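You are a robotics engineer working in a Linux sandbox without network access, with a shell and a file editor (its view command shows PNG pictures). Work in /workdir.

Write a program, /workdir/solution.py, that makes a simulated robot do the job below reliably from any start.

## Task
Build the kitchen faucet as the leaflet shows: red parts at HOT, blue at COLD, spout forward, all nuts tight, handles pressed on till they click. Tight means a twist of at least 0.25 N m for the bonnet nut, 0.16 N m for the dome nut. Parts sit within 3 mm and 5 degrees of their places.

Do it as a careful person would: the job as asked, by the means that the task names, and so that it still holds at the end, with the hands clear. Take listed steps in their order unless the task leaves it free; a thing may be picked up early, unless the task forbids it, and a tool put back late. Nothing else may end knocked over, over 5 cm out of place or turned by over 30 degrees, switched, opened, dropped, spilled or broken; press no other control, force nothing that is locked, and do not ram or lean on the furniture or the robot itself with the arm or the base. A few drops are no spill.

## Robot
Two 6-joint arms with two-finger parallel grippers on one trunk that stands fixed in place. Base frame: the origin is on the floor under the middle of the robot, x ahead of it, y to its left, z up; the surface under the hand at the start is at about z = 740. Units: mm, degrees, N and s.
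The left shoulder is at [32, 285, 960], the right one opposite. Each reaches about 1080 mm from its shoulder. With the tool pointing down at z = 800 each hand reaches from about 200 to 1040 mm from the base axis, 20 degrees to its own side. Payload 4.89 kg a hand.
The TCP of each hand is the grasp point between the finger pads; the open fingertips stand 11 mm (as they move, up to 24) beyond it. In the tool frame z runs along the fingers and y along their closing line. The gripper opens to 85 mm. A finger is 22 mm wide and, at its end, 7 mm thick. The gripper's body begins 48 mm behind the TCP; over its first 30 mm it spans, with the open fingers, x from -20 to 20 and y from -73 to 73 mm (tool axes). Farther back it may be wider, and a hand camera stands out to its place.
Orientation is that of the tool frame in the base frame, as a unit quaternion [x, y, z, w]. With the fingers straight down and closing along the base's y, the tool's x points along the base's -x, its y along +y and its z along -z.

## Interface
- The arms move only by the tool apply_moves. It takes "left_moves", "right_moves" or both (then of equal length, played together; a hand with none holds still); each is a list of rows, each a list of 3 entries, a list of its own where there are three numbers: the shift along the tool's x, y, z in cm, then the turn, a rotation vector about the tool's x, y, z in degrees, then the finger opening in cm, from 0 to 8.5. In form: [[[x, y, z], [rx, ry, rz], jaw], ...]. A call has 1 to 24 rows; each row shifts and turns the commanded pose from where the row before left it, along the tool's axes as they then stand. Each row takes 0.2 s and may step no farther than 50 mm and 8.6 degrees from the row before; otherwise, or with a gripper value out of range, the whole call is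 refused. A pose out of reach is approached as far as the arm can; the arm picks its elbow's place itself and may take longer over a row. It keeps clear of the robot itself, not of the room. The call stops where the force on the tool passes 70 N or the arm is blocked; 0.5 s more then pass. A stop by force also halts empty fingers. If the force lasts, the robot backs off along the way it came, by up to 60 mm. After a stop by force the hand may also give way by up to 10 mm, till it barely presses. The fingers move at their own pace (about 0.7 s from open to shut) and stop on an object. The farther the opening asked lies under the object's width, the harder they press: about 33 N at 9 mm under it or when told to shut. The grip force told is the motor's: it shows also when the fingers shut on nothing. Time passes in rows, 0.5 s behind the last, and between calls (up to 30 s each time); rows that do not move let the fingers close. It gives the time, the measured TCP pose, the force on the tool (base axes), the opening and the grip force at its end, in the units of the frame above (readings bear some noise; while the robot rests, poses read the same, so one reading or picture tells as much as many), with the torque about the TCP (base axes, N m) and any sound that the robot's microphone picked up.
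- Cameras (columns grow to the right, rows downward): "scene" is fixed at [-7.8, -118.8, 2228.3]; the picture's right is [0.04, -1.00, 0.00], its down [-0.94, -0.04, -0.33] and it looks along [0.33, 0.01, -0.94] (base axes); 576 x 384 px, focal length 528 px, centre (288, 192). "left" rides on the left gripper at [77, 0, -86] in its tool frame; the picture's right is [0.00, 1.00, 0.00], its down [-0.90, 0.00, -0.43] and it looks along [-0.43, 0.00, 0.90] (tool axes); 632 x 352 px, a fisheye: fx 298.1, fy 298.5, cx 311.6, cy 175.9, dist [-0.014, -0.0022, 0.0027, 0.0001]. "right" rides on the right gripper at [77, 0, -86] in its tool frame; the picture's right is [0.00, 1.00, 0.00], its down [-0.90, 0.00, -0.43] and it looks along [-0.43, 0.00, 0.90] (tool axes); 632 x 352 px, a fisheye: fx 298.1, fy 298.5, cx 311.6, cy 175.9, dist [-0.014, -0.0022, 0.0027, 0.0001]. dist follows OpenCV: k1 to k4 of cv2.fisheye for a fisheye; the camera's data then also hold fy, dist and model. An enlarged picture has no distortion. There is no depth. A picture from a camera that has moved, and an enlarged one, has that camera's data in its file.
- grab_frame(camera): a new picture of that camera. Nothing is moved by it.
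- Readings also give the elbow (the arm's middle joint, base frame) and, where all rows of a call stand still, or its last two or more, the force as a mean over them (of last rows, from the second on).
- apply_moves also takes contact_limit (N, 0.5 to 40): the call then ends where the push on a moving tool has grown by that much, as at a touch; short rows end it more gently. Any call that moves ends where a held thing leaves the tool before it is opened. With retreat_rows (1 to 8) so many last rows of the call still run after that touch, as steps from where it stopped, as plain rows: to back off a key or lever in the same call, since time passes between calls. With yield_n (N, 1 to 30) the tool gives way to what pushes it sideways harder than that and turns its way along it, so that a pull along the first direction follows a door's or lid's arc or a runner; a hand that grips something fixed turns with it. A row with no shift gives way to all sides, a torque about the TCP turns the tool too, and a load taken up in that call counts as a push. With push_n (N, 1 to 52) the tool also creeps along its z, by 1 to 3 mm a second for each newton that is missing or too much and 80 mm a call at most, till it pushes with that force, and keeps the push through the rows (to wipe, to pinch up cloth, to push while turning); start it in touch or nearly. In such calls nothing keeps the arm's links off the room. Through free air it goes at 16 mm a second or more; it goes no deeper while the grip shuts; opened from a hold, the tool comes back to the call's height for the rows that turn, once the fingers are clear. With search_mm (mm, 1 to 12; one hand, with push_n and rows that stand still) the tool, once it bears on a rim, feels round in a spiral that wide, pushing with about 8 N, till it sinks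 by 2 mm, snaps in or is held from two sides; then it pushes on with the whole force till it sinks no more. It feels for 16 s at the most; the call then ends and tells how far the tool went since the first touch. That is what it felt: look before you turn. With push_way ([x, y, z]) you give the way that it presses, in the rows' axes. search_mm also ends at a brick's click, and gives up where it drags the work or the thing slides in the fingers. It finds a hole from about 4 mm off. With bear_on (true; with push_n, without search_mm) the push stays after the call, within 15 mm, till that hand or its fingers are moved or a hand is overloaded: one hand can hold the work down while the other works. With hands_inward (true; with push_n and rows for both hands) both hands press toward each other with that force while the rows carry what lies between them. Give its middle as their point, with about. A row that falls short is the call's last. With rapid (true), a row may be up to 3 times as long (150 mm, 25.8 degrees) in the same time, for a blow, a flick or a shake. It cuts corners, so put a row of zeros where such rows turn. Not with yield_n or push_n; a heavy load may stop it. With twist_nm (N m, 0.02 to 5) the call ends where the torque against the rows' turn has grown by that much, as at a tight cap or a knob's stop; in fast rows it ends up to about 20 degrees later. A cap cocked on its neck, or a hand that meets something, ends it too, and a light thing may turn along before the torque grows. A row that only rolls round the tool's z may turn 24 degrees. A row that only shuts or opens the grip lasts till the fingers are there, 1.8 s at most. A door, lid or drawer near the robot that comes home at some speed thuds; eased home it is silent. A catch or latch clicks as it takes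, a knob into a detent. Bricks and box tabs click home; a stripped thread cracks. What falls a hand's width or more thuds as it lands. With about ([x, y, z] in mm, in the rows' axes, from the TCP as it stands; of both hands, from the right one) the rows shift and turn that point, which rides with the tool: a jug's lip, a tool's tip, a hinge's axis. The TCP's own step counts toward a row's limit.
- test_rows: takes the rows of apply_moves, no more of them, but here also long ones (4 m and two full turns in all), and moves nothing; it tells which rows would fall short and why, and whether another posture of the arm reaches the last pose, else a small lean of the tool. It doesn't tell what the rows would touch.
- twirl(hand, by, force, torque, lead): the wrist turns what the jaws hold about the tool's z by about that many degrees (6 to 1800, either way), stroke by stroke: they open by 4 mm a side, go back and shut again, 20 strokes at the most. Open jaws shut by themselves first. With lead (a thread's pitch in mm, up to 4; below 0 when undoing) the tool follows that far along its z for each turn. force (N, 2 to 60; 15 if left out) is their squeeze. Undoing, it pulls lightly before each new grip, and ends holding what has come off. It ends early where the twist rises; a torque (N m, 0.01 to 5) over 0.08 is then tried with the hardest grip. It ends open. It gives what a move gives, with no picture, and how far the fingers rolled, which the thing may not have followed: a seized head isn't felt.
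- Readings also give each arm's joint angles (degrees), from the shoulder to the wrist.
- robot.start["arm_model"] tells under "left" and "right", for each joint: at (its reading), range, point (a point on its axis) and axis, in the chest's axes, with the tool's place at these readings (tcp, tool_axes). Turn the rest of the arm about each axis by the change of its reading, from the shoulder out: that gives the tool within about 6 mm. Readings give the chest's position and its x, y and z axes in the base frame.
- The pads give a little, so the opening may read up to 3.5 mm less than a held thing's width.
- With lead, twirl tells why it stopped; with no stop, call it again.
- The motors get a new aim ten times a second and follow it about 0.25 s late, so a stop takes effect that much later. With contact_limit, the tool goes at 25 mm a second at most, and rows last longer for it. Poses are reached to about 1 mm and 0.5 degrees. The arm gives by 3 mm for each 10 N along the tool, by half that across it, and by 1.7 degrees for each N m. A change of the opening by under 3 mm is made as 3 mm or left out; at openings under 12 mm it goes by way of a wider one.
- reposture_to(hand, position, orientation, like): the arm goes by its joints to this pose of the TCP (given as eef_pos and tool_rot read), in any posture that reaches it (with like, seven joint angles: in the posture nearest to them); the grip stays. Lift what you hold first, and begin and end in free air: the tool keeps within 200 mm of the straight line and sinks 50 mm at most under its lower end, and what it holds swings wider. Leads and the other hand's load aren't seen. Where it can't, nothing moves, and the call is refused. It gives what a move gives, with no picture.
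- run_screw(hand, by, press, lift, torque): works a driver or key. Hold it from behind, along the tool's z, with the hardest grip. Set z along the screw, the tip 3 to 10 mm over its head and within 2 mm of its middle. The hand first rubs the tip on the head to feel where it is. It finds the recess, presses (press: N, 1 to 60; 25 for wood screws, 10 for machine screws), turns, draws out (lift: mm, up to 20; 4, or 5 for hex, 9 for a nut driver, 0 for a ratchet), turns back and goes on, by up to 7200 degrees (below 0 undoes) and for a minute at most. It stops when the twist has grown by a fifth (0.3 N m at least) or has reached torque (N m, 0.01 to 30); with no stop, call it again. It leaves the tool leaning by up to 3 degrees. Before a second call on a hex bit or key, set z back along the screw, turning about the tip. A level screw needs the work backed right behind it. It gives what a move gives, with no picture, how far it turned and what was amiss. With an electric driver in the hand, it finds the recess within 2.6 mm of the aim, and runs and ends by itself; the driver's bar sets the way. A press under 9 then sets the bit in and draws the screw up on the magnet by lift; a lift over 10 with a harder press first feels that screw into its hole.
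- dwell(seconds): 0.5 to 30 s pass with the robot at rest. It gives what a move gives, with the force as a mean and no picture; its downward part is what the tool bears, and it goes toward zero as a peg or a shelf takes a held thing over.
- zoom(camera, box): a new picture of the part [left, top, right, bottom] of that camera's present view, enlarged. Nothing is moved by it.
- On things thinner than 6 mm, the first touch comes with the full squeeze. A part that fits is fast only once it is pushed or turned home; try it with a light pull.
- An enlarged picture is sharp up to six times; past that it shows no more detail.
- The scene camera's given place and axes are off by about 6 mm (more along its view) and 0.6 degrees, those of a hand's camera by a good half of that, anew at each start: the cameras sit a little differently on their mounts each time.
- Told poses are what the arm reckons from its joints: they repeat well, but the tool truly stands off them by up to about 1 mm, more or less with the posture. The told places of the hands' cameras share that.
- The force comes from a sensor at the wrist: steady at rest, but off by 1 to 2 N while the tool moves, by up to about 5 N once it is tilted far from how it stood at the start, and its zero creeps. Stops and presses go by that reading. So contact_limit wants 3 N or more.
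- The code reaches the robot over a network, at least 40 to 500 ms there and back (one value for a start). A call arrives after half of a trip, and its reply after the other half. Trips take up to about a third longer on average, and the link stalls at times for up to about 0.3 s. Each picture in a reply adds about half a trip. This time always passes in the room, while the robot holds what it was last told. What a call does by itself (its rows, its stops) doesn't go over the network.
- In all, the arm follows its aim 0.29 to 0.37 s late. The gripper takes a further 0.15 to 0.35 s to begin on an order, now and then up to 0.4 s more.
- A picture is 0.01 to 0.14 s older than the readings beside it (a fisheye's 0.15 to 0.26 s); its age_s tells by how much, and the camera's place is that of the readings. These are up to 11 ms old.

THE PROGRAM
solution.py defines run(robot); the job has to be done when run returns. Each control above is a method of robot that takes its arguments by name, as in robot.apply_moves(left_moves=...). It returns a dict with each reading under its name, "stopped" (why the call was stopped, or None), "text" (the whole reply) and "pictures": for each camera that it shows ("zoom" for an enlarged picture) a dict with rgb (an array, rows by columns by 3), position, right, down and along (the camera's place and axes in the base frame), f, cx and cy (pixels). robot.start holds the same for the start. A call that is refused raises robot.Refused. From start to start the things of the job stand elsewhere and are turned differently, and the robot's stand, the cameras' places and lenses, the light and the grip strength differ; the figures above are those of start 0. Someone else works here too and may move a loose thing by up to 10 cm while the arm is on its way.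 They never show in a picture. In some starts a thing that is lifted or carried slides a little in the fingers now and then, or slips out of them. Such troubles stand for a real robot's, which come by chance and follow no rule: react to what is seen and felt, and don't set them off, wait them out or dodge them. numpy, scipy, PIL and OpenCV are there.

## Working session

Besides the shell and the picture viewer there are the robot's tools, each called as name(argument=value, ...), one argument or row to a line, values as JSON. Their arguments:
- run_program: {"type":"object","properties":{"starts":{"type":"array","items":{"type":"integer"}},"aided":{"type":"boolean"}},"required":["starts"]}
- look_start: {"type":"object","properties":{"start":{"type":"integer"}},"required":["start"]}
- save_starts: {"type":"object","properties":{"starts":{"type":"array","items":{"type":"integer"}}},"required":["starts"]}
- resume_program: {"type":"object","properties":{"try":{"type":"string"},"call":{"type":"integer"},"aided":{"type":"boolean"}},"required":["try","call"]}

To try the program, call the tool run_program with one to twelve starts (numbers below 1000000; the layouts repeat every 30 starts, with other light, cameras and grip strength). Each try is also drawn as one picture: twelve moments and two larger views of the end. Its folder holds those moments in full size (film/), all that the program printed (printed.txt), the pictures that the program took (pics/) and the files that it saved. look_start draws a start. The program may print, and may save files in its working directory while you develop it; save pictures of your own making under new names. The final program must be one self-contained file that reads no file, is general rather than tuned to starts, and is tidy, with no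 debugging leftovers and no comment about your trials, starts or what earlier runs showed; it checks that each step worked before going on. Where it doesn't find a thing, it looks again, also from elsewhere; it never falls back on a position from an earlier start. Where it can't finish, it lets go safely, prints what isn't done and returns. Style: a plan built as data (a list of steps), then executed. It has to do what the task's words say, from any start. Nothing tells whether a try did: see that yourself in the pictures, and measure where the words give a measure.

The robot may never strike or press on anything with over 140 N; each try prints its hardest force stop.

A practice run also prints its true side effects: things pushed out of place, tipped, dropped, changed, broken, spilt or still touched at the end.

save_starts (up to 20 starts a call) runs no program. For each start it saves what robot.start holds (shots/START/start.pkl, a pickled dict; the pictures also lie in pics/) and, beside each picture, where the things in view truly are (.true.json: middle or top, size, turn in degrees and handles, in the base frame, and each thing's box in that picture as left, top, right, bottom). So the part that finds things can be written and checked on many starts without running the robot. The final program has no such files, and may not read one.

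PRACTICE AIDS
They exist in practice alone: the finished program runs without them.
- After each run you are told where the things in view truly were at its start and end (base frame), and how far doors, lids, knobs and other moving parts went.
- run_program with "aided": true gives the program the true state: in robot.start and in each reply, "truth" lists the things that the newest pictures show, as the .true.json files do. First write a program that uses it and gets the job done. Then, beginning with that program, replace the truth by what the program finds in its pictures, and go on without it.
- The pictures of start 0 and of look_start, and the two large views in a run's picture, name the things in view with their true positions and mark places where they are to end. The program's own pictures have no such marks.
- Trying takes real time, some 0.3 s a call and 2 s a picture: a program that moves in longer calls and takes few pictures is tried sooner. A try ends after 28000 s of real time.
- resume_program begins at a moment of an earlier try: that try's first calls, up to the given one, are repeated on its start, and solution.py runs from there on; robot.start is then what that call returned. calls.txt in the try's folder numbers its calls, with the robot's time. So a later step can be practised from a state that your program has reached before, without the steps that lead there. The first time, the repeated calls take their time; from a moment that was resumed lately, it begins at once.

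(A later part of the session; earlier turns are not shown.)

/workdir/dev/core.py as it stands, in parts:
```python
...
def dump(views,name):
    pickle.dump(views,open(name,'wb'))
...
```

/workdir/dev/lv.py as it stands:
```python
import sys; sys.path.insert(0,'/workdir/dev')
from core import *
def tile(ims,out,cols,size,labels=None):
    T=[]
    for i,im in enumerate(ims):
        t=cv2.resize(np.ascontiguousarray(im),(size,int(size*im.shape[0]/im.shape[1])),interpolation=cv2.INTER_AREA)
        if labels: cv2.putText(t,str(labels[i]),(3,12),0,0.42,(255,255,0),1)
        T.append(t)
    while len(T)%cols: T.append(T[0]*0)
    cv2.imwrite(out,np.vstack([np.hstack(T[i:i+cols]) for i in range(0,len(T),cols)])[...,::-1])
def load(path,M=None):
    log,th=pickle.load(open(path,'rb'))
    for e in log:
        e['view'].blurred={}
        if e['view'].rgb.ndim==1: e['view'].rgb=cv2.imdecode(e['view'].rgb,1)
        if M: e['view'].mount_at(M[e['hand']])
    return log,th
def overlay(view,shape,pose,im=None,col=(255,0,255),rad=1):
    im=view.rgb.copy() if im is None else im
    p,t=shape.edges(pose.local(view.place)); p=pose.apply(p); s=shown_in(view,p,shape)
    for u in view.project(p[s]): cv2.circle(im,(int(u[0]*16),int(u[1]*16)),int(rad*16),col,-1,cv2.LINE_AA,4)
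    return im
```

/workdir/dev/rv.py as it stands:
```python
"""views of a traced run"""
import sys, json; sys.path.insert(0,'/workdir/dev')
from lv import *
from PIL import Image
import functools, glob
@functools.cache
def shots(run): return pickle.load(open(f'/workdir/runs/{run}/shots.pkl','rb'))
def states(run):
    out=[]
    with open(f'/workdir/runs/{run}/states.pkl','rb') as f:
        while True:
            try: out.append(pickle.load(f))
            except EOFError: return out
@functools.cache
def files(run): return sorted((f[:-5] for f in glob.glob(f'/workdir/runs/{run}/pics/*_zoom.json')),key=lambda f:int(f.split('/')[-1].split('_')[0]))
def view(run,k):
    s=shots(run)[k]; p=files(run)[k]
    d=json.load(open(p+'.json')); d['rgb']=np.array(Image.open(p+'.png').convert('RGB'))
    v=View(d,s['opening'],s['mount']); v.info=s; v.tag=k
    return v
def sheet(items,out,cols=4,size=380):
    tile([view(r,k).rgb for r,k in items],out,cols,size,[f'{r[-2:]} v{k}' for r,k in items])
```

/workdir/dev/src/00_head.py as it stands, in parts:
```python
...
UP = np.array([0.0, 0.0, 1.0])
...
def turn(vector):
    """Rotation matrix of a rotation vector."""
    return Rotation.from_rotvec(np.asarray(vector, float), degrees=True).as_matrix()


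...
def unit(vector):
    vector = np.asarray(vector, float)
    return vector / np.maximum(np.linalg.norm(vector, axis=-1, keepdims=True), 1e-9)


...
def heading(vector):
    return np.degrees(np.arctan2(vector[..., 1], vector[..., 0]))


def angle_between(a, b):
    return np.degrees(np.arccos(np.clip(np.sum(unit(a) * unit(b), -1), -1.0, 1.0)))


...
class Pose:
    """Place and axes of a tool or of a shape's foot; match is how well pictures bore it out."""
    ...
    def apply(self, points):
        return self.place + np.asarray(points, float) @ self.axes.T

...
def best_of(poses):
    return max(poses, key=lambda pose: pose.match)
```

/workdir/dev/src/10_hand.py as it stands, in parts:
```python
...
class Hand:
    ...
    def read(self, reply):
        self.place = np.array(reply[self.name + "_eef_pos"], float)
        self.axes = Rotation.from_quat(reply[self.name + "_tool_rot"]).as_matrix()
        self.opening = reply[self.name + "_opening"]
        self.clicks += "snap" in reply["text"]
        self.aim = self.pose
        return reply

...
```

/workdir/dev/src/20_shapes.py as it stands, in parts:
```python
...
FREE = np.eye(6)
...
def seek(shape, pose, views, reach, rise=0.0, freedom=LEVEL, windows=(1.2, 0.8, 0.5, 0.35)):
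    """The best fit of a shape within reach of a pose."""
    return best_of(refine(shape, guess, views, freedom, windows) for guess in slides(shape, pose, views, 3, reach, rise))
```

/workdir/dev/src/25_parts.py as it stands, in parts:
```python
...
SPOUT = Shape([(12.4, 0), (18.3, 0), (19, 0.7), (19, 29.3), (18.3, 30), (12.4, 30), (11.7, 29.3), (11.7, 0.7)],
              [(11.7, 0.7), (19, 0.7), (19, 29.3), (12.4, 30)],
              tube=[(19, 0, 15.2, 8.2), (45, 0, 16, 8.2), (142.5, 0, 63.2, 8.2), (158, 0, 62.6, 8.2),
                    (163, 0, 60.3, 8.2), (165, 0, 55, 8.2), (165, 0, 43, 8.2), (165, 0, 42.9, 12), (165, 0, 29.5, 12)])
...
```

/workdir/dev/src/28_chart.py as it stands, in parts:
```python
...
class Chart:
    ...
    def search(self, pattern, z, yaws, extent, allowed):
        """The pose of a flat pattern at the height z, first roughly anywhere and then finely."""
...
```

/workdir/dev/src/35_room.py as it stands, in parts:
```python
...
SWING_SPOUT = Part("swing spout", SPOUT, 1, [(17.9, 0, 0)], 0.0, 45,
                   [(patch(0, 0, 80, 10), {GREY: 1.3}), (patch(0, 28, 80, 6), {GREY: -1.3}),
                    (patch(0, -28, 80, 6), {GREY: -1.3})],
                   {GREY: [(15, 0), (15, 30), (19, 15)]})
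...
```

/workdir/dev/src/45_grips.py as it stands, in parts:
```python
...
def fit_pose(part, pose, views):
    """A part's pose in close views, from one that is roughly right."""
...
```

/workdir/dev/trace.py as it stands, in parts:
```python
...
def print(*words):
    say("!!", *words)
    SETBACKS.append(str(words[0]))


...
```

View /tmp/a.png

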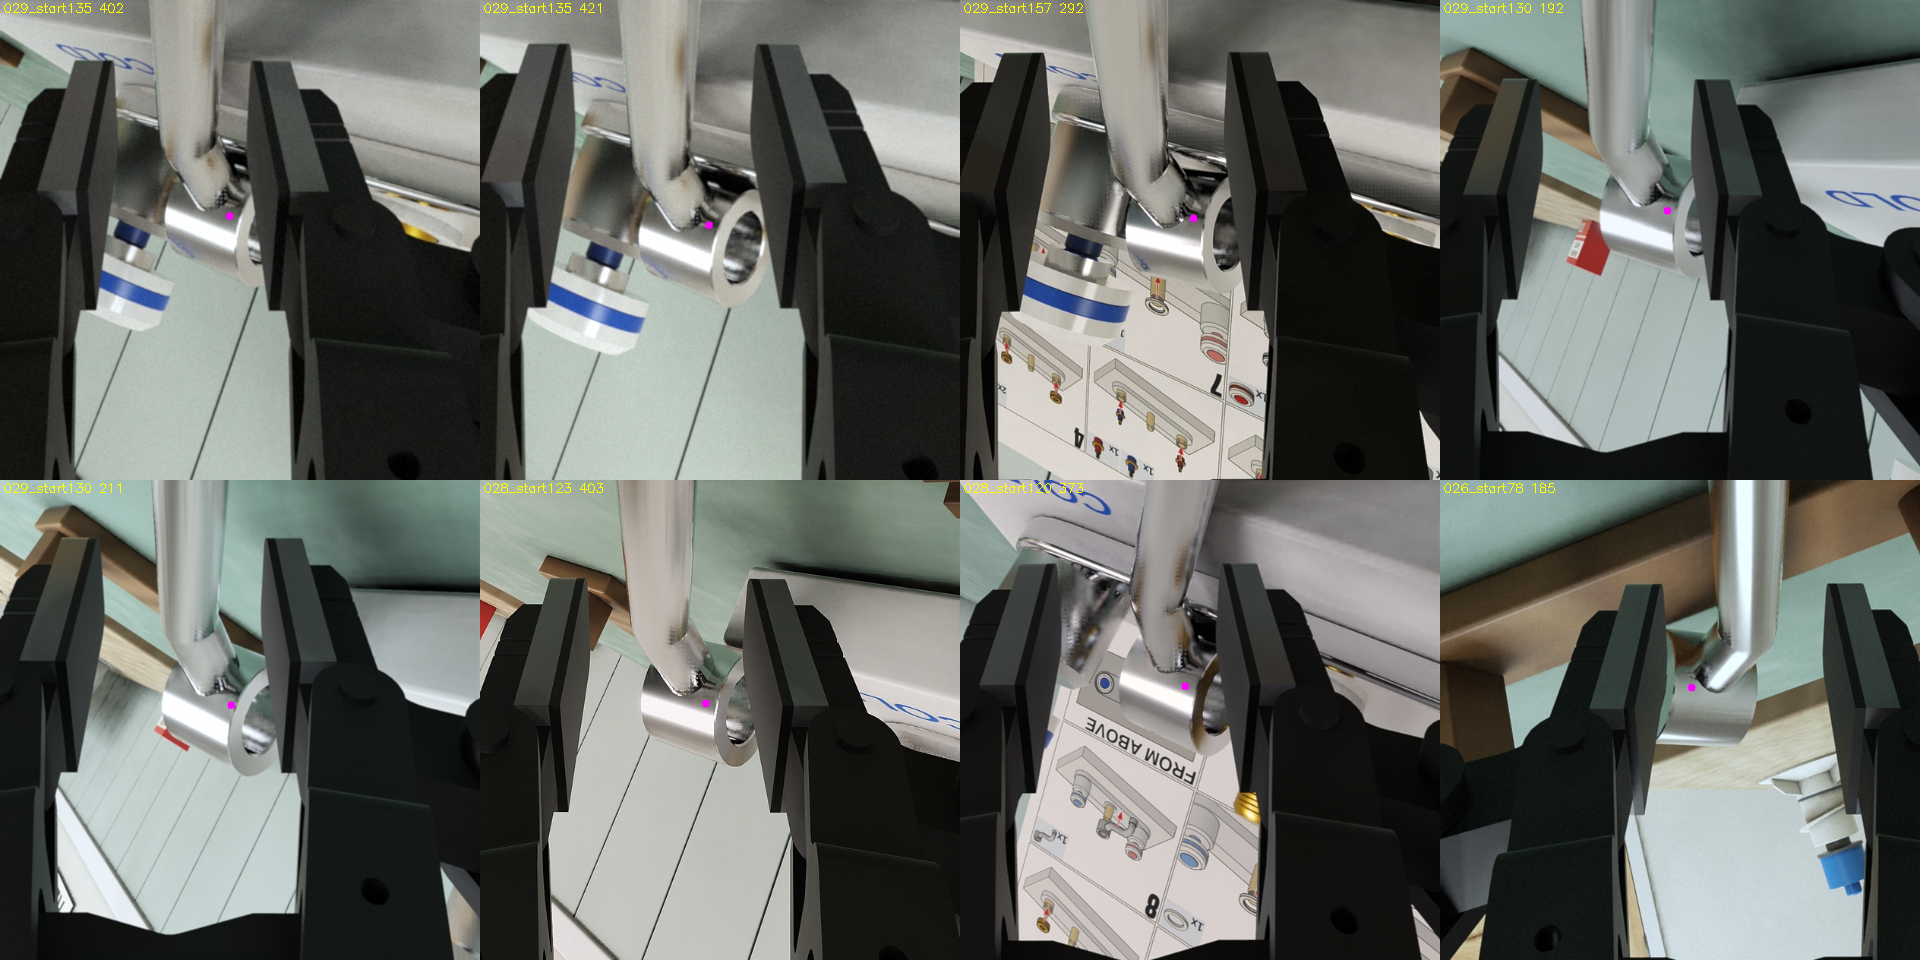

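```bash
cd /workdir; cat dev/src/35_room.py
```

```text
# ---------------------------------------------------------------- what stands where

@dataclass(frozen=True, eq=False)
class Part:
    """A kind of part.

    walls: width, lowest and highest level of each wall that may be gripped; it is mounted by the first.
    bite: the fingertips' level in a straight grip.
    pattern: its colours from above, at the given level.
    paint: for each of its colours, circles (radius, height) that bear it.
    """
    name: str
    shape: Shape
    count: int
    walls: list
    bite: float
    level: float
    pattern: list
    paint: dict
    reversible: bool = False

    @property
    def width(self):
        return self.walls[0][0]


def coloured_parts(word, colour):
    return (Part(word + " handle", HANDLE, 1, [(45.0, 6, 22)], 8.0, 26,
                 [(band(0, 10), {colour: 1.0}), (band(15, 21), {GREY: 0.2, GREEN: -0.5, BRASS: -1.5})],
                 {colour: [(4, 26), (9, 26), (22.5, 14)], GREY: [(15, 26), (9, 0), (17, 6)]}),
            Part(word + " cartridge", CARTRIDGE, 1, [(14.0, 17, 31), (20.0, 1.5, 14)], 20.0, 26,
                 [(band(0, 7), {colour: 1.1}), (band(0, 14), {BRASS: 0.6, GREY: -0.6}), (band(19, 24), {BRASS: -1.0})],
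                 {colour: [(5, 0), (10, 7), (7, 21), (7, 28)], BRASS: [(13.5, 15.5), (11, 17), (4, 38), (1.5, 45)]}))


HOT_HANDLE, HOT_CARTRIDGE = coloured_parts("hot", RED)
COLD_HANDLE, COLD_CARTRIDGE = coloured_parts("cold", BLUE)
BONNET_NUT = Part("bonnet nut", BONNET, 2, [(39.0, 0, 14)], 4.0, 16,
                  [(band(10, 18), {BRASS: 1.0}), (band(0, 6), {RED: -0.5, BLUE: -0.5}), (band(24, 28), {BRASS: -1.0})],
                  {BRASS: [(11, 15), (16, 15), (19.5, 7), (15.1, 7), (12, 13.5)]})
VALVE_COVER = Part("valve cover", COVER, 2, [(49.4, 0, 31)], 15.0, 34,
                   [(band(10, 17), {GREY: 0.4, BLACK: 0.3}), (band(19, 24), {GREY: 0.5, BLACK: 0.4}),
                    (band(0, 6), {BLACK: 0.2}), (band(33, 39), {GREEN: 0.8, WOOD: 0.8}), (band(0, 9), {SEEN: -0.8})],
                   {GREY: [(11, 35.5), (17, 35.5), (24.7, 16), (15, 30.4)]})
DOME_NUT = Part("dome nut", DOME, 1, [(36.0, 0, 16)], 4.0, 16,
                [(band(0, 8), {GREY: 0.5, BLACK: 0.3}), (band(9, 16), {GREY: 0.5, BLACK: 0.3}),
                 (band(21, 27), {GREY: -1.0})],
                {GREY: [(4, 22.7), (11, 21.4), (18, 8), (15, 0)]})
SLIP_RING = Part("slip ring", RING, 2, [(36.0, 0, 4)], -0.3, 6,
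                 [(band(12.5, 17), {GREY: 1.0}), (band(0, 8), {GREY: -0.7}), (band(21, 26), {GREY: -0.7})],
                 {WHITE: [(13.5, 4), (16.5, 4), (13.5, 0), (16.5, 0), (18, 2)]}, True)
SEAT_WASHER = Part("seat washer", WASHER, 2, [(19.4, 0, 6)], 1.6, 6,
                   [(band(0, 8), {BLACK: 1.1, GREY: 0.6}), (band(13, 18), {BLACK: -1.0, GREY: -1.0})],
                   {BLACK: [(5.5, 5.9), (8, 5.9), (5.5, 0), (8, 0), (9.7, 3)]}, True)
SWING_SPOUT = Part("swing spout", SPOUT, 1, [(17.9, 0, 0)], 0.0, 45,
                   [(patch(0, 0, 80, 10), {GREY: 1.3}), (patch(0, 28, 80, 6), {GREY: -1.3}),
                    (patch(0, -28, 80, 6), {GREY: -1.3})],
                   {GREY: [(15, 0), (15, 30), (19, 15)]})
TURNED_PARTS = (HOT_HANDLE, COLD_HANDLE, BONNET_NUT, HOT_CARTRIDGE, COLD_CARTRIDGE, SLIP_RING, VALVE_COVER, DOME_NUT,
                SEAT_WASHER)

BODY_PATTERN = [(patch(0, 0, 73, 158), {GREEN: -1.0, WOOD: -1.0}), (frame(60, 145, 13), {GREY: 0.5}),
                (frame(77, 162, 12), {GREEN: 0.5}), (patch(-51, 99, 8, 26), {RED: 0.5}),
                (patch(-51, -99, 8, 26), {BLUE: 0.5})]
BOARD_PATTERN = [(frame(26, 122, 8), {WOOD: 0.5}), (patch(0, 0, 34, 130), {WOOD: 0.5, GREEN: -1.0}),
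                 (frame(34, 130, 8), {WOOD: -0.8})]
REST_PATTERN = [(frame(100, 22, 8), {WOOD: 0.5}), (patch(0, 0, 108, 30), {WOOD: 0.5, GREEN: -1.0}),
                (frame(108, 30, 8), {WOOD: -0.8})]
LEAFLET_PATTERN = [(patch(12, 0, 12, 210), {GREY: 0.5, GREEN: -0.5}), (patch(-8, 0, 8, 210), {GREEN: 0.3, GREY: -0.3}),
                   (patch(12, 220, 12, 10), {GREEN: 0.2}), (patch(12, -220, 12, 10), {GREEN: 0.2})]

SEATS = {"HOT": 100.0, "POST": 0.0, "COLD": -100.0}
DECK = TABLE + 50.0
BLOCKS = {"body": [(0, 0, 75, 160, 36), (0, 0, 30, 130, 50)],
          "board": [(0, 0, 34, 130, 6), (0, 0, 9.5, 130, 15)],
          "rest": [(0, 0, 108, 30, 12), (-87.5, 0, 15, 16, 46), (77.5, 0, 10.5, 10.5, 35)],
          "leaflet": [(97, 0, 97 - 12 * k, 210, 33 * (k + 1)) for k in range(8)]}


@dataclass(eq=False)
class Thing:
    """Something loose where it was seen; part is None where it is not known which."""
    part: Part
    pose: Pose
    shape: Shape = None

    def __post_init__(self):
        self.shape = self.shape or self.part.shape

    @property
    def middle(self):
        return self.pose.apply(self.shape.middle)

    @property
    def top(self):
        return self.pose.place[2] + self.shape.height


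@dataclass(frozen=True)
class Fitting:
    """A part on its seat, with the levels of its foot when it is let go and when it is home."""
    part: Part
    seat: str
    release: float
    home: float


def disc(radius):
    return cv2.getStructuringElement(cv2.MORPH_ELLIPSE, (2 * radius + 1, 2 * radius + 1))


class Terrain:
    """A height map of the table top with a grain of 1 mm."""
    CORNER = np.array([0.0, -900.0])

    def __init__(self, heights=TABLE):
        self.heights = np.array(np.broadcast_to(heights, (1300, 1800)), np.float32)

    def cells(self, points):
        cells = np.clip(points[..., :2] - self.CORNER + 0.5, 0, np.array(self.heights.shape) - 1).astype(int)
        return cells[..., 0], cells[..., 1]

    def under(self, points):
        return self.heights[self.cells(np.asarray(points, float))]

    def add(self, points):
        np.maximum.at(self.heights, self.cells(points), points[..., 2].astype(np.float32))

    def widened(self, margin):
        return Terrain(cv2.dilate(self.heights, disc(margin) if margin < 10 else np.ones((2 * margin + 1,) * 2)))


class Room:
    """The furniture, the loose things and the fittings that are mounted."""

    def __init__(self):
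        self.furniture, self.seats, self.loose, self.mounted = {}, {}, [], []
        self.ground, self.inset = Terrain(TABLE + 280), Terrain()

    def on_seat(self, name, level):
        """The pose of something on a seat, with its x forward."""
        return Pose(at(self.seats[name], level), turn(UP * (heading(self.seats["HOT"] - self.seats["COLD"]) + 90)))

    def fixtures(self):
        bare = [Thing(None, self.on_seat(name, DECK), POST if name == "POST" else VALVE) for name in self.seats]
        return bare + [Thing(fitting.part, self.on_seat(fitting.seat, fitting.home)) for fitting in self.mounted]

    def terrain(self, aside=None):
        terrain = Terrain(self.ground.heights)
        for thing in self.fixtures() + self.loose:
            if thing is not aside:
                terrain.add(thing.pose.apply(thing.shape.surface(0.7)))
        return terrain

    def footing(self):
        """The terrain that a loose part may have come to rest on."""
        terrain = Terrain(self.ground.heights)
        for thing in self.fixtures():
            terrain.add(thing.pose.apply(thing.shape.core.surface(0.7)))
        return terrain

    def bears(self, shape, pose):
        """Whether a shape could rest in a pose: on the furniture or a fixture, and not sunk into it."""
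        def sunk(points):
            return sum(thing.shape.core.contains(thing.pose.local(points)).mean() for thing in self.fixtures())

        points = pose.apply(shape.surface(2.0))
        heights = points[:, 2] - self.ground.under(points)
        floor = TABLE if self.clear_of("body", pose.place, -shape.size) else BLOCK_TOP
        return (heights.min() < 3 or sunk(points - 3 * UP) > 0) and sunk(points) < 0.12 and points[:, 2].min() > floor - 4

    def fixtures_near(self, place):
        return [thing for thing in self.fixtures() if gap(thing.pose.place, place) < 60]

    def is_fixture(self, thing):
        return any(other.part is thing.part and np.linalg.norm(other.middle - thing.middle) < 6 for other in self.fixtures())

    def peak_of(self, seat):
        """The thing that stands highest on a seat."""
        return max(self.fixtures_near(self.seats[seat]), key=lambda thing: thing.top)

    def free_spots(self, near):
        """Bare places on the table, and a map of the distance from all that stands on it or is to."""
        terrain = self.terrain()
        terrain.add(self.on_seat("POST", DECK).apply(SPOUT.surface(3.0)))
        bare = (terrain.heights < TABLE + 1) & (self.inset.heights > 0)
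        clearance = Terrain(cv2.distanceTransform(bare.astype(np.uint8), cv2.DIST_L2, 5))
        spots = level_grid(near, 600, 700, 20.0, TABLE).reshape(-1, 3)
        return spots[clearance.under(spots) > 35], clearance

    def clear_of(self, name, points, margin):
        if name not in self.furniture:
            return np.ones(points.shape[:-1], bool)
        x, y, _ = np.moveaxis(self.furniture[name].local(points), -1, 0)
        middle_x, middle_y, half_x, half_y, _ = BLOCKS[name][0]
        return ~patch(middle_x, middle_y, half_x + margin, half_y + margin)(x, y)

    def read_furniture(self, chart):
        def find(name, pattern, z, yaws, extent, allowed):
            pose = chart.search(pattern, z, yaws, extent, allowed)
            if pose.match > 0.45:
                self.furniture[name] = pose
            elif name == "body":
                raise Setback("the faucet body is not seen")

        find("body", BODY_PATTERN, BLOCK_TOP, (-60, 60), 196, lambda grid: grid[..., 0] > 250)
        self.seats = {name: self.furniture["body"].apply([0.0, y, 0.0]) for name, y in SEATS.items()}
        find("board", BOARD_PATTERN, TABLE + 7, (-90, 84), 146, lambda grid: self.clear_of("body", grid, 20))
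        find("rest", REST_PATTERN, TABLE + 12, (-90, 84), 124, lambda grid: self.clear_of("board", grid, 20))
        find("leaflet", LEAFLET_PATTERN, TABLE, (-48, 48), 232, lambda grid: grid[..., 0] > self.seats["POST"][0])
        self.ground = Terrain()
        for name, pose in self.furniture.items():
            for x, y, half_x, half_y, height in BLOCKS[name]:
                self.ground.add(level_grid(pose.apply([x, y, 0]), half_x, half_y, 0.7, TABLE + height,
                                           heading(pose.axes[:, 0])))
        self.inset = self.table_inset(chart)

    def table_inset(self, chart):
        """A map of the distance from the table's edges and from the bulky things that are no part of the job."""
        def span(shares, start):
            runs, _ = ndimage.label(ndimage.median_filter(shares, 31) > 0.6)
            return runs == runs[start // 4]

        grid, post = level_grid([649, 0], 648, 898, 4.0, TABLE), self.seats["POST"]
        colours = chart.colours(grid)
        bare = (colours[..., GREEN] > 0.5) | (cv2.dilate(self.ground.under(grid), disc(4)) > TABLE)
        row, column = self.ground.cells(post)
        usable = self.clear_of("leaflet", grid, 0) & (grid[..., 0] < post[0] + 330) & (np.abs(grid[..., 1]) < 720)
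        rows = span(bare[:, np.abs(grid[0, :, 1] - post[1]) < 480].mean(1), row) & usable.any(1)
        table = rows[:, None] & span(bare[rows].sum(0) / (colours[rows, :, SEEN].sum(0) + 1), column)
        odd = (cv2.blur(colours[..., GREEN] + colours[..., WOOD], (5, 5)) < 0.5) & self.clear_of("body", grid, 16)
        table &= usable & ~ndimage.binary_opening(table & odd | ~usable, disc(8))
        return Terrain(cv2.resize(4.0 * ndimage.distance_transform_edt(table), self.ground.heights.shape[::-1]))

    def missing(self, part):
        return part.count - sum(fitting.part is part for fitting in self.mounted)

    def read_parts(self, chart):
        """Finds the parts that are still loose, and whatever else lies about."""
        grid = level_grid([600, 0], 480, 700, 2.0, TABLE)
        free = self.inset.under(grid) > 8
        grid[..., 2] = np.minimum(cv2.medianBlur(self.ground.under(grid), 5), DECK)
        grid[..., 2][~self.clear_of("board", grid, 4)] = TABLE + 12
        self.loose = []

        def strike(thing, margin=7.0):
            for point in thing.pose.apply(thing.shape.skeleton):
                free[gap(grid, point) < thing.shape.radius + margin] = False

        def note(thing):
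            self.loose.append(thing)
            strike(thing)

        for fixture in self.fixtures():
            strike(fixture, 17.0)
        if self.missing(SWING_SPOUT) and (pose := self.find_spout(chart)).match > 0.4:
            note(Thing(SWING_SPOUT, pose))
        layers = {level: chart.colours(grid + UP * level) for level in {part.level for part in TURNED_PARTS}}
        for part in TURNED_PARTS:
            scores = correlate(layers[part.level], part.pattern, 2.0, 40)
            for _ in range(self.missing(part)):
                best = np.unravel_index(np.argmax(scores * free), scores.shape)
                if scores[best] * free[best] > 0.45:
                    note(Thing(part, self.standing_at(grid[best], float(scores[best]))))
        for thing in self.loose:
            strike(thing, 12.0)
        colours = layers[6]
        coloured = colours[..., [BRASS, RED, BLUE]].sum(-1) + colours[..., BLACK] * (grid[..., 2] < DECK)
        odd = np.where(self.clear_of("body", grid, 16), colours[..., SEEN] - colours[..., GREEN] - colours[..., WOOD],
                       coloured * ~self.clear_of("body", grid, -4))
        blobs, count = ndimage.label(ndimage.binary_opening((odd > 0.7) & free, np.ones((3, 3))))
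        for blob in (grid[blobs == k + 1] for k in range(count)):
            if 35 < len(blob) < 1000 and self.inset.under(blob).max() > 24:
                note(Thing(None, self.standing_at(blob.mean(0)), WASHER if len(blob) < 120 else BONNET))

    def standing_at(self, place, match=0.0):
        return Pose(at(place, np.percentile(self.ground.under(level_grid(place, 8, 8, 2.0, TABLE)), 70)), match=match)

    def find_spout(self, chart):
        """The spout's pose, sought along the likeliest bars of metal."""
        def allowed(points):
            fresh = np.all([gap(points, bar.place) > 90 for bar in bars], 0)
            return fresh & self.clear_of("body", points, 8) & (self.inset.under(points) > 25)

        def possible(middle):
            return self.inset.under(middle) > 0 and gap(middle, bars[-1].place) < 130 and TABLE < middle[2] < DECK + 50

        bars, poses = [], [Pose(np.zeros(3))]
        while len(bars) < 3 and best_of(poses).match < 0.59:
            bars.append(chart.search(SWING_SPOUT.pattern, TABLE + 40, (-90, 84), 90, allowed))
            poses += [pose for pose in spouts_along(bars[-1], chart) if possible(pose.apply(SPOUT.middle))]
        return best_of(poses)


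def metal_map(view, classes):
    """How far each pixel is grey and streaked, as bright metal is; one half where it is hidden."""
    light = cv2.GaussianBlur(np.log(view.rgb[..., 1] + np.float32(6)), (0, 0), 0.8)
    streaked = ramp(cv2.morphologyEx(light, cv2.MORPH_GRADIENT, disc(3)), 0.0, 0.35)
    return (streaked * (classes[..., GREY] + 0.5 * classes[..., BLACK]) - 0.5 * classes[..., SEEN]) / 255 + 0.5


def spouts_along(bar, chart):
    """Poses of the spout, upright or on its side, that lay its middle line on metal in the views near a bar."""
    near = sorted(zip(chart.views, chart.classes), key=lambda pair: gap(pair[0].place, bar.place))[:5]
    metals = [metal_map(*pair) for pair in near]
    points = np.vstack([SPOUT.skeleton[1:], circle_points([(15.5, 4), (15.5, 26)], 8)])

    def fit(pose, blurred):
        def moved(twist):
            return pose.moved(twist * [1, 1, 1, 0.02, 0.01, 0.01])

        def misfit(twist):
            placed = moved(twist).apply(points)
            return np.concatenate([1 - ndimage.map_coordinates(image, view.project(placed).T[::-1], order=1, cval=0.5)
                                   for (view, _), image in zip(near, blurred)])

        result = least_squares(misfit, np.zeros(6), max_nfev=30)
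        return Pose(moved(result.x).place, moved(result.x).axes, 1 - float(result.fun.mean()))

    stages = [[cv2.GaussianBlur(metal, (0, 0), sigma) for metal in metals] for sigma in (7.0, 3.5, 1.5)]
    for yaw, roll, along in itertools.product((0, 180), (-80, 0, 80), (-25, 25, 75, 125, 175)):
        axes = bar.axes @ turn(UP * yaw) @ turn([roll, 0, 0]) @ turn([0, 12, 0])
        start = Pose(at(bar.place, TABLE + (35 if roll == 0 else 20)) - axes @ [along, 0, 36], axes)
        yield functools.reduce(fit, stages, start)
```

```bash
cd /workdir; cat dev/src/45_grips.py; cat dev/t_sp5.py dev/mock.py
```

```text
# ---------------------------------------------------------------- ways to grip and to lie

SHORTFALLS = {0: 0, 5: 1, 10: 2, 15: 3, 20: 5, 30: 8, 90: 15, 100: 18, 180: 30}
SPOUT_ROLLS = {0: 0, 5: 1, 10: 2, 15: 4, 20: 7, 90: 18, 115: 21, 140: 23, 180: 30}


def tube_point(x):
    return np.array([x, 0.0, np.interp(x, SPOUT.tube[:3, 0], SPOUT.tube[:3, 2])])


def gripping_at(point, axes, width, across=0.0, depth=0.0):
    """The tool pose that has a point between the pads, a depth behind the fingertips."""
    return Pose(point - axes @ [across, 0.0, tip_length(width) - depth], axes)


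def straight_grip(part):
    """The tool's pose in a part's axes in which it is mounted."""
    if part is SWING_SPOUT:
        return gripping_at(tube_point(60), tool(), part.width, depth=8.0)
    return gripping_at(UP * part.bite, tool(), part.width)


@functools.cache
def spout_stance(roll):
    """The vertical in the spout's axes when it rests on both its ends, rolled by an angle."""
    ups = turn(np.outer(np.arange(-20, 20, 0.25), [0, 1, 0])) @ turn([-roll, 0, 0]) @ UP
    return ups[((SPOUT.surface(3.0) - SPOUT.middle) @ ups.T).min(0).argmax()]


def stances(part, held):
    """Tool axes in which a load may be set down, each with a cost that grows as the load falls short of upright."""
    axes = DOWNWARD @ held.axes
    if part is SWING_SPOUT:
        swings = [(cost, swing(axes @ spout_stance(np.copysign(roll, axes[2, 1])), UP))
                  for roll, cost in SPOUT_ROLLS.items()]
    else:
        axis = axes[:, 2] * (-1 if part.reversible and axes[2, 2] < 0 else 1)
        swings = [(cost, swing(axis, UP, short)) for short, cost in SHORTFALLS.items()]
    for cost, rotation in swings:
        slant = angle_between(rotation[:, 2], UP)
        if slant < 61:
            yield cost + 4 * ramp(slant, 50, 60), rotation @ DOWNWARD


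def spout_grips():
    """Grips on the spout's tube in which the hand's camera sees the hub; those are best that can stand it up."""
    width = SWING_SPOUT.width
    for x, roll, spin, lean, depth in itertools.product((32, 60, 70, 85, 100, 115), range(-170, 181, 10), (0, 180),
                                                        (0, -15, 15, -30, 30), (8, 5, 3)):
        axes = turn(unit(tube_point(x + 1) - tube_point(x)) * roll) @ tool(spin, lean)
        grip = gripping_at(tube_point(x), axes, width, depth=depth)
        sights = grip.local(SPOUT.core.middle) + [[0, 0, 0], [0, 0, 40]] - CAMERA_PLACE
        if angle_between(sights, CAMERA_AXES[:, 2]).max() < 27:
            gripper = grip.apply(gripper_points(width + 1.0, width + 9.0))
            if not SPOUT.core.contains(gripper).any():
                standing = next((cost for cost, axes in stances(SWING_SPOUT, grip.inverse)
                                 if lying(SPOUT, axes @ grip.axes.T, np.zeros(3)).apply(gripper)[:, 2].min() > 1), 24)
                yield standing + abs(x - 60) / 12 + abs(roll) / 8 + abs(lean) / 10 + (8 - depth) / 3, grip, width


def wall_grips(part):
    """Grips on a turned part's walls that are clear of the rest of it; the straighter and fuller ones are best."""
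    depth = np.mean(part.walls[0][1:]) - part.bite
    for (width, low, high), lean, across, higher in itertools.product(
            part.walls, range(-170, 181, 10), (0, -4, 4, -8, 8), (0, 0.7, 1.5, 3, 5, 8)):
        wall = np.linspace(low, high, 25)[:, None] * UP
        grip = gripping_at(wall[12], tool(0, lean), width, across, depth - higher)
        x, _, z = grip.local(wall).T
        held = np.mean((np.abs(x) < 10) & (z < tip_length(width)))
        if (held > min(3.4 / (high - low), 0.6)
                and not part.shape.contains(grip.apply(gripper_points(width + 1.0))).any()):
            yield abs(lean) / 8 + abs(across) / 8 + higher / 4 + 3 * (1 - held) + 12 * (width != part.width), grip, width


@functools.cache
def grips(part):
    """Ways to hold a part well: a cost, the tool's pose in the part's axes and the width between the fingers."""
    if part is SWING_SPOUT:
        return list(spout_grips())
    found = list(wall_grips(part))
    least = min(cost for cost, _, _ in found)
    return [(cost - least, Pose(np.zeros(3), turn(UP * spin)).carrying(grip), width)
            for cost, grip, width in found for spin in range(0, 360, 15)]


def is_straight(part, grip):
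    """Whether a part that is gripped so can be mounted."""
    if part is SWING_SPOUT:
        return grip.axes[0, 0] < 0 and grip.place[0] < 78 and angle_between(grip.axis, -UP) < 17
    return angle_between(grip.axis, -UP) < 11


def lying(shape, axes, spot):
    """The pose in which a shape with these axes rests on a spot."""
    return Pose(spot - at(axes @ shape.middle, (shape.surface(3.0) @ axes[2]).min()), axes)


def judged(part, pose, views):
    """A pose whose match is lessened where the part's paint is not borne out."""
    shares = []
    for paint, circles in part.paint.items():
        points, hits = circle_points(circles, 24), []
        placed = pose.apply(points)
        for view in views:
            shown = ~part.shape.core.hides(points, pose.local(view.place)) & shown_in(view, placed, part.shape)
            hits.extend(tints(sample(view.rgb, view.project(placed[None])))[paint][0, shown])
        if len(hits) > 8:
            shares.append(np.mean(hits))
    return Pose(pose.place, pose.axes, pose.match * float(ramp(min(shares, default=0.0), 0.3, 0.7)))


def rocked(pose, point, spins):
    """Poses that are turned from one about a point of its shape, by rotation vectors in its axes."""
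    return [pose.carrying(Pose(point - axes @ point, axes)) for axes in turn(list(spins))]


def fit_pose(part, pose, views):
    """A part's pose in close views, from one that is roughly right."""
    shape = part.shape
    if part is SWING_SPOUT:
        pipe = unit(tube_point(140) - tube_point(50))
        for axis, angles in ((pipe, (15, 30, 50, 80)), ([0, 1, 0], (6, 12)), (UP, (6, 12)), (pipe, (4, 8, 14))):
            guesses = rocked(pose, tube_point(90), np.outer([0, *angles, *np.negative(angles)], axis))
            pose = best_of(seek(shape, guess, views, 10, 10, FREE, (4, 3, 2, 1.2, 1.2)) for guess in guesses)
        return pose
    upright = judged(part, seek(shape, Pose(pose.place), views, 8, 4, SHIFT), views)
    free = judged(part, squared(shape, seek(shape, pose, views, 8, 4, FREE), views), views)
    return free if free.match > upright.match + 0.03 else upright


def squared(shape, pose, views):
    """A turned part's pose, made upright if it nearly is."""
    return refine(shape, Pose(pose.place), views, SHIFT) if pose.tilt < 3 else pose


def search_poses(part, spot, views, ground, reach):
    """The likeliest poses of a turned part that lies or leans in any way within reach of a spot."""
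    def fit(guess):
        pose = seek(shape, guess, views, 4, 6, FREE, (2, 1.5, 1.2, 0.8, 0.5, 0.35))
        if part.reversible and pose.tilt > 90:
            pose = pose.carrying(Pose(UP * shape.height, DOWNWARD, pose.match))
        return judged(part, squared(shape, pose, views), views)

    shape, spot = part.shape, at(spot, ground.under(level_grid(spot, 12, 12, 2.0, TABLE)).max())
    guesses = [judged(part, slides(shape, lying(shape, swing(UP, axis), spot), views, 1, reach, 0, ground)[0], views)
               for axis in directions(130) if axis[2] > -0.1 or not part.reversible]
    poses = [fit(guess) for guess in sorted(guesses, key=lambda guess: -guess.match)[:10]]
    for pose in rocked(best_of(poses), shape.middle, [(0, 0, 0), (180, 0, 0)]):
        poses += map(fit, rocked(pose, shape.middle, itertools.product((0, -7, 7), (0, -7, 7), [0])))
    return poses


def fit_fixture(fixture, views):
    return seek(fixture.shape, fixture.pose, views, 8, windows=(0.8, 0.5, 0.35))


def fit_swing(pose, views):
    """The pose of the spout on its post, however it is swung."""
    guess = best_of(slides(SPOUT, Pose(pose.place, turn(UP * yaw) @ pose.axes), views, 1, 1.6)[0]
                    for yaw in np.arange(-66, 67, 0.75))
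    return refine(SPOUT, guess, views, FREE, (2, 1.2, 0.8, 0.5))


def holds_washer(valve, views):
    """Whether a valve's bore is dark, and its rim bright all round."""
    circles = valve.apply(circle_points([(r, VALVE.height) for r in (4, 6, 8, 12.6)], 24).reshape(4, -1, 3))
    reds = [sample(view.rgb, view.project(circles))[..., 0] for view in views]
    return all(np.median(red[:3]) < 0.35 * np.percentile(red[3], 15) for red in reds)
"""t_sp5.py PART PARTS: chart and close fit of the spout against the truth and the logged fit"""
import sys,re,time,os; sys.path.insert(0,'/workdir/dev')
from t_ch import *
cases=[]
for d in sorted(glob.glob('/workdir/runs/02[4-9]_*/pics')):
    run=d.split('/')[-2]; step=-1; last=None; seen=set()
    for l in open(f'/workdir/runs/{run}/log.txt').read().split('\n'):
        if '] == ' in l: step+=1
        c=re.match(r'\[\d+s c(\d+)',l)
        if '  chart ' in l and 3<=step<=20: last=(int(c[1]),step)
        m=re.search(r'inspect .* tilt ([\d.]+) m ([\d.]+) true \[([^\]]*)\] tilt (\d+)',l)
        if m and step==20 and float(m[2])>0.55 and m[3] not in seen and last:
            seen.add(m[3]); cases.append((run,*last,int(c[1]),np.array(eval(m[3])),int(m[4]),float(m[1]),float(m[2]))); last=None
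for run,call,step,c2,true,tilt,t0,m0 in cases[int(sys.argv[1])::int(sys.argv[2])]:
    if step==3:
        views=[view(run,k) for k in range(12)]; m=states(run)[4]['mounts']
        for v in views: v.mount_at(m[v.info['hand']=='right'])
        C=Chart(views)
    else: C=survey_at(run,call)[1]
    R=job_at(run,max(step,4)).room; R.read_furniture(C); g=R.find_spout(C)
    k=[i for i,s in enumerate(shots(run)) if s['call']<=c2][-2]
    V=[view(run,k+i) for i in (0,1)]
    p=fit_pose(SWING_SPOUT,g,V)
    print(run[-3:],f'{c2:4} m{p.match:.2f}/{m0:.2f}',(p.apply(SPOUT.middle)-true).round().astype(int),f'{p.tilt:.0f}/{t0:.0f}/{tilt}',flush=True)
"""a room and hands rebuilt from a traced run, for trying the planner offline"""
import sys; sys.path.insert(0,'/workdir/dev')
from rv import *
ORDER=[s[2] for s in PLAN if s[1] is Job.mount]
PARTS={p.name:p for p in TURNED_PARTS+(SWING_SPOUT,)}
class Bot:
    start=pickle.load(open('/workdir/shots/0/start.pkl','rb'))
    class Refused(Exception): pass
def job_at(run,step):
    S=states(run); st=S[step]; job=Job(Bot()); room=job.room
    room.furniture={k:Pose(*p) for k,p in st['furniture'].items()}; room.seats=dict(st['seats'])
    room.ground,room.inset=Terrain(S[4]['ground']),Terrain(S[4]['inset'])
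    room.loose=[Thing(PARTS[n],Pose(p,a)) for n,p,a in st['loose'] if n]
    room.mounted=[s[2] for s in PLAN[:step] if s[1] is Job.mount]
    for h in job.hands: h.place=PARKING*[1,h.side,1]; h.axes=tool(); h.aim=h.pose
    return job
```

```bash
cd /workdir; cat > dev/t_last2.py <<'EOF'
import sys,re,os; sys.path.insert(0,'/workdir/dev')
from rv import *
cases=[]
for d in sorted(glob.glob('/workdir/runs/02[4-9]_*/pics')):
    run=d.split('/')[-2]; ins=None
    L=open(f'/workdir/runs/{run}/log.txt').read().split('\n'); spout=False
    for i,l in enumerate(L):
        if '] == ' in l: spout='mount the swing spout' in l
        if not spout: continue
        m=re.search(r'inspect \[([^\]]*)\] tilt ([\d.]+) m ([\d.]+) true \[([^\]]*)\] tilt (\d+)',l)
        if m: ins=m
        m=re.search(r'last \[([^\]]*)\] tilt ([\d.]+) m ([\d.]+) moved ([\d.]+) v(\d+)',l)
        if m and ins and float(ins[3])>0.75:
            cases.append((run,int(m[5]),np.array(ins[1].split(),float),float(ins[2]),np.array(eval(ins[4])),float(m[3]),float(m[4]),'no longer' in L[i+1]))
out=[]
for run,k,hub,tilt,true,m0,mv0,rej in cases[int(sys.argv[1])::int(sys.argv[2])]:
    if tilt<30 and not rej and k%3: continue
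    V=[view(run,k-2),view(run,k-1)]; v=view(run,k)
    poses=[]
    for roll in ((0,) if tilt<30 else (tilt,-tilt)):
        base=turn([roll,0,0])
        mid=base@SPOUT.middle
        yaw=heading(true-hub)-heading(mid)
        pitch=np.degrees(np.arcsin(np.clip((hub[2]+mid[2]-true[2])/np.hypot(*mid[:2]),-1,1)))
        g=Pose(hub,turn(UP*yaw)@turn([0,pitch,0])@base)
        poses.append(seek(SPOUT,g,V,10,10,FREE,(4,3,2,1.2,1.2)))
    p=best_of(poses)
    if p.match<0.85: p=fit_pose(SWING_SPOUT,p,V)
    out.append((run,k,p.place,p.axes,p.match,rej))
    print(run,k,f'{p.match:.2f} tilt {p.tilt:.0f}',m0,mv0,rej,flush=True)
pickle.dump(out,open(f'/tmp/last{sys.argv[1]}.pkl','wb'))
EOF
cat dev/two.sh; nproc; time dev/two.sh dev/t_last2.py | tail -70
```

```text
#!/bin/bash
# two.sh SCRIPT ARGS: runs both halves
s=$1; shift
OMP_NUM_THREADS=1 python3 $s 0 2 "$@" > /tmp/a.txt 2>&1 &
OMP_NUM_THREADS=1 python3 $s 1 2 "$@" > /tmp/b.txt 2>&1
wait; cat /tmp/a.txt /tmp/b.txt
2
024_start60 171 0.88 tilt 17 0.89 0.2 False
024_start65 159 0.85 tilt 16 0.91 0.6 False
025_start67 174 1.02 tilt 4 0.99 0.1 False
025_start69 231 0.93 tilt 89 0.89 0.2 False
025_start71 195 1.15 tilt 24 0.99 0.3 False
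025_start96 172 0.92 tilt 90 0.86 0.2 False
026_start75 174 1.11 tilt 12 0.93 0.4 False
026_start78 185 0.96 tilt 102 0.29 0.9 True
027_start107 258 0.86 tilt 91 0.5 4.9 True
027_start107 281 0.88 tilt 90 1.06 0.5 False
027_start108 308 0.96 tilt 91 1.14 0.3 False
027_start129 232 0.88 tilt 94 1.06 1.1 False
028_start120 424 0.95 tilt 93 0.66 1.6 False
028_start121 264 0.70 tilt 87 1.0 0.4 False
028_start122 259 0.82 tilt 92 1.04 1.0 False
028_start123 422 0.97 tilt 95 1.11 1.2 False
028_start125 249 0.91 tilt 16 1.22 0.4 False
029_start130 192 0.97 tilt 90 0.4 6.9 True
029_start130 230 0.96 tilt 89 1.14 0.3 False
029_start131 345 1.04 tilt 27 1.18 0.7 False
029_start131 369 1.04 tilt 12 1.23 0.2 False
029_start135 402 1.02 tilt 92 0.18 0.7 True
024_start62 180 1.01 tilt 12 0.94 0.7 False
024_start72 162 1.08 tilt 12 0.83 0.5 False
025_start68 156 0.98 tilt 12 0.93 0.9 False
025_start94 186 1.01 tilt 6 1.0 0.3 False
026_start126 170 1.02 tilt 91 0.85 0.6 False
026_start74 153 0.96 tilt 18 1.0 0.6 False
026_start78 165 1.05 tilt 13 1.0 0.6 False
026_start78 204 0.97 tilt 102 0.73 0.6 False
027_start107 277 0.85 tilt 91 0.47 2.8 False
027_start107 285 0.88 tilt 92 1.13 0.2 False
027_start108 288 1.08 tilt 13 1.22 0.5 False
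027_start108 312 1.03 tilt 12 1.23 0.5 False
027_start90 237 1.02 tilt 18 1.2 0.6 False
028_start120 373 0.88 tilt 89 0.03 12.3 True
028_start121 260 0.97 tilt 88 1.11 0.4 False
028_start121 268 0.95 tilt 91 0.91 2.2 False
028_start123 403 1.00 tilt 93 0.16 12.5 True
028_start123 426 1.15 tilt 11 1.23 0.5 False
028_start125 269 1.07 tilt 175 0.98 0.7 False
029_start130 211 0.98 tilt 88 0.06 5.0 True
029_start130 234 0.97 tilt 13 1.22 0.1 False
029_start131 365 1.04 tilt 89 1.11 0.2 False
029_start135 421 1.07 tilt 90 0.28 8.1 True
029_start157 292 0.96 tilt 98 0.34 22.1 True
real	1m32.002s
user	1m47.352s
sys	0m1.320s
```

```bash
cd /workdir; cat > dev/t_last3.py <<'EOF'
import sys,re,os; sys.path.insert(0,'/workdir/dev')
from rv import *
C=pickle.load(open('/tmp/last0.pkl','rb'))+pickle.load(open('/tmp/last1.pkl','rb'))
ims=[];lab=[]
rng=np.random.default_rng(0)
for run,k,pl,ax,m,rej in C:
    if not rej and k%4: continue
    v=view(run,k); p=Pose(pl,ax)
    sight=unit(p.apply(SPOUT.core.middle)-v.place)
    across=np.hstack([np.linalg.svd(sight[None])[2][1:],np.zeros((2,3))])
    def test(p):
        a=seek(SPOUT,p,[v],6.6)
        b=seek(SPOUT,p,[v],5,5,across)
        c=seek(SPOUT,p,[v],5,5,FREE,(2,1.2,1.2))
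        f=lambda q:f'{q.match:.2f}/{np.linalg.norm(np.cross(q.place-p.place,sight)):.1f}'
        return f'{f(a)} {f(b)} {f(c)}',c
    t,c=test(p)
    w=rng.uniform(0,6.28); q=Pose(p.place+25*np.array([np.cos(w),np.sin(w),0]),p.axes)
    print(run,k,rej,f'sight {angle_between(sight,-UP):.0f}',t,'| moved:',test(q)[0])
    if rej: ims.append(overlay(v,SPOUT,c,overlay(v,SPOUT,p),(0,255,0))); lab.append(f'{run} {k}')
tile(ims,'/tmp/a.png',4,480,lab)
EOF
python3 dev/t_last3.py
```

```text
025_start96 172 False sight 21 1.04/0.5 1.05/0.4 0.98/0.6 | moved: 0.00/6.6 0.00/8.9 0.00/7.9
026_start78 185 True sight 78 0.34/1.0 0.33/0.9 0.20/1.1 | moved: 0.17/9.4 0.02/1.3 0.12/1.8
027_start107 258 True sight 69 0.42/2.0 0.50/1.2 0.53/0.5 | moved: 0.00/7.3 0.08/6.2 0.32/5.9
027_start108 308 False sight 41 1.16/0.3 1.17/0.4 1.12/0.6 | moved: 0.06/5.0 0.22/6.8 0.15/6.4
027_start129 232 False sight 59 1.08/0.7 1.06/0.6 1.08/1.6 | moved: 0.07/3.7 0.30/6.4 0.44/4.6
028_start120 424 False sight 90 0.66/0.7 0.67/0.7 0.83/1.0 | moved: 0.64/4.8 0.50/5.3 0.36/6.0
028_start121 264 False sight 52 1.02/0.8 0.93/0.9 0.91/1.7 | moved: 0.22/5.1 0.38/2.2 0.41/3.1
029_start130 192 True sight 83 0.04/0.9 0.17/1.1 0.56/1.7 | moved: 0.17/5.9 0.22/3.0 0.31/8.6
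029_start135 402 True sight 86 0.18/0.6 0.20/0.3 0.28/1.1 | moved: 0.45/3.1 0.36/2.5 0.40/4.1
024_start62 180 False sight 7 1.21/0.4 1.22/0.6 1.23/0.7 | moved: 0.00/9.6 0.00/5.2 0.00/13.1
025_start68 156 False sight 6 1.14/1.8 1.16/0.9 1.17/0.5 | moved: 0.00/7.0 0.00/4.9 0.00/5.9
026_start78 204 False sight 20 0.89/0.5 0.89/0.4 0.91/0.8 | moved: 0.21/5.3 0.22/5.6 0.32/6.3
027_start108 288 False sight 6 1.22/0.5 1.22/0.6 1.22/0.9 | moved: 0.00/8.1 0.00/4.2 0.00/3.4
027_start108 312 False sight 5 1.23/0.5 1.23/0.6 1.21/0.6 | moved: 0.16/3.4 0.16/2.6 0.15/2.1
028_start120 373 True sight 80 0.19/2.8 0.39/1.1 0.79/1.8 | moved: 0.29/4.7 0.73/5.0 0.76/7.4
028_start121 260 False sight 54 1.11/0.3 1.22/0.3 0.96/1.8 | moved: 0.21/2.2 0.26/7.6 0.44/6.4
028_start121 268 False sight 22 0.91/2.2 1.10/2.3 1.15/2.7 | moved: 0.04/6.9 0.03/6.3 0.27/6.6
028_start123 403 True sight 86 0.15/0.8 0.21/1.4 0.44/2.7 | moved: 0.03/1.1 0.00/6.5 0.12/4.2
029_start130 211 True sight 85 0.06/0.4 0.06/0.2 0.52/1.3 | moved: 0.01/3.6 0.29/3.2 0.00/4.6
029_start135 421 True sight 87 0.16/1.9 0.27/3.8 0.00/2.7 | moved: 0.00/2.4 0.13/4.5 0.41/2.8
029_start157 292 True sight 90 0.10/2.9 0.62/3.7 0.47/2.9 | moved: 0.00/1.9 0.00/6.3 0.08/6.6
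```

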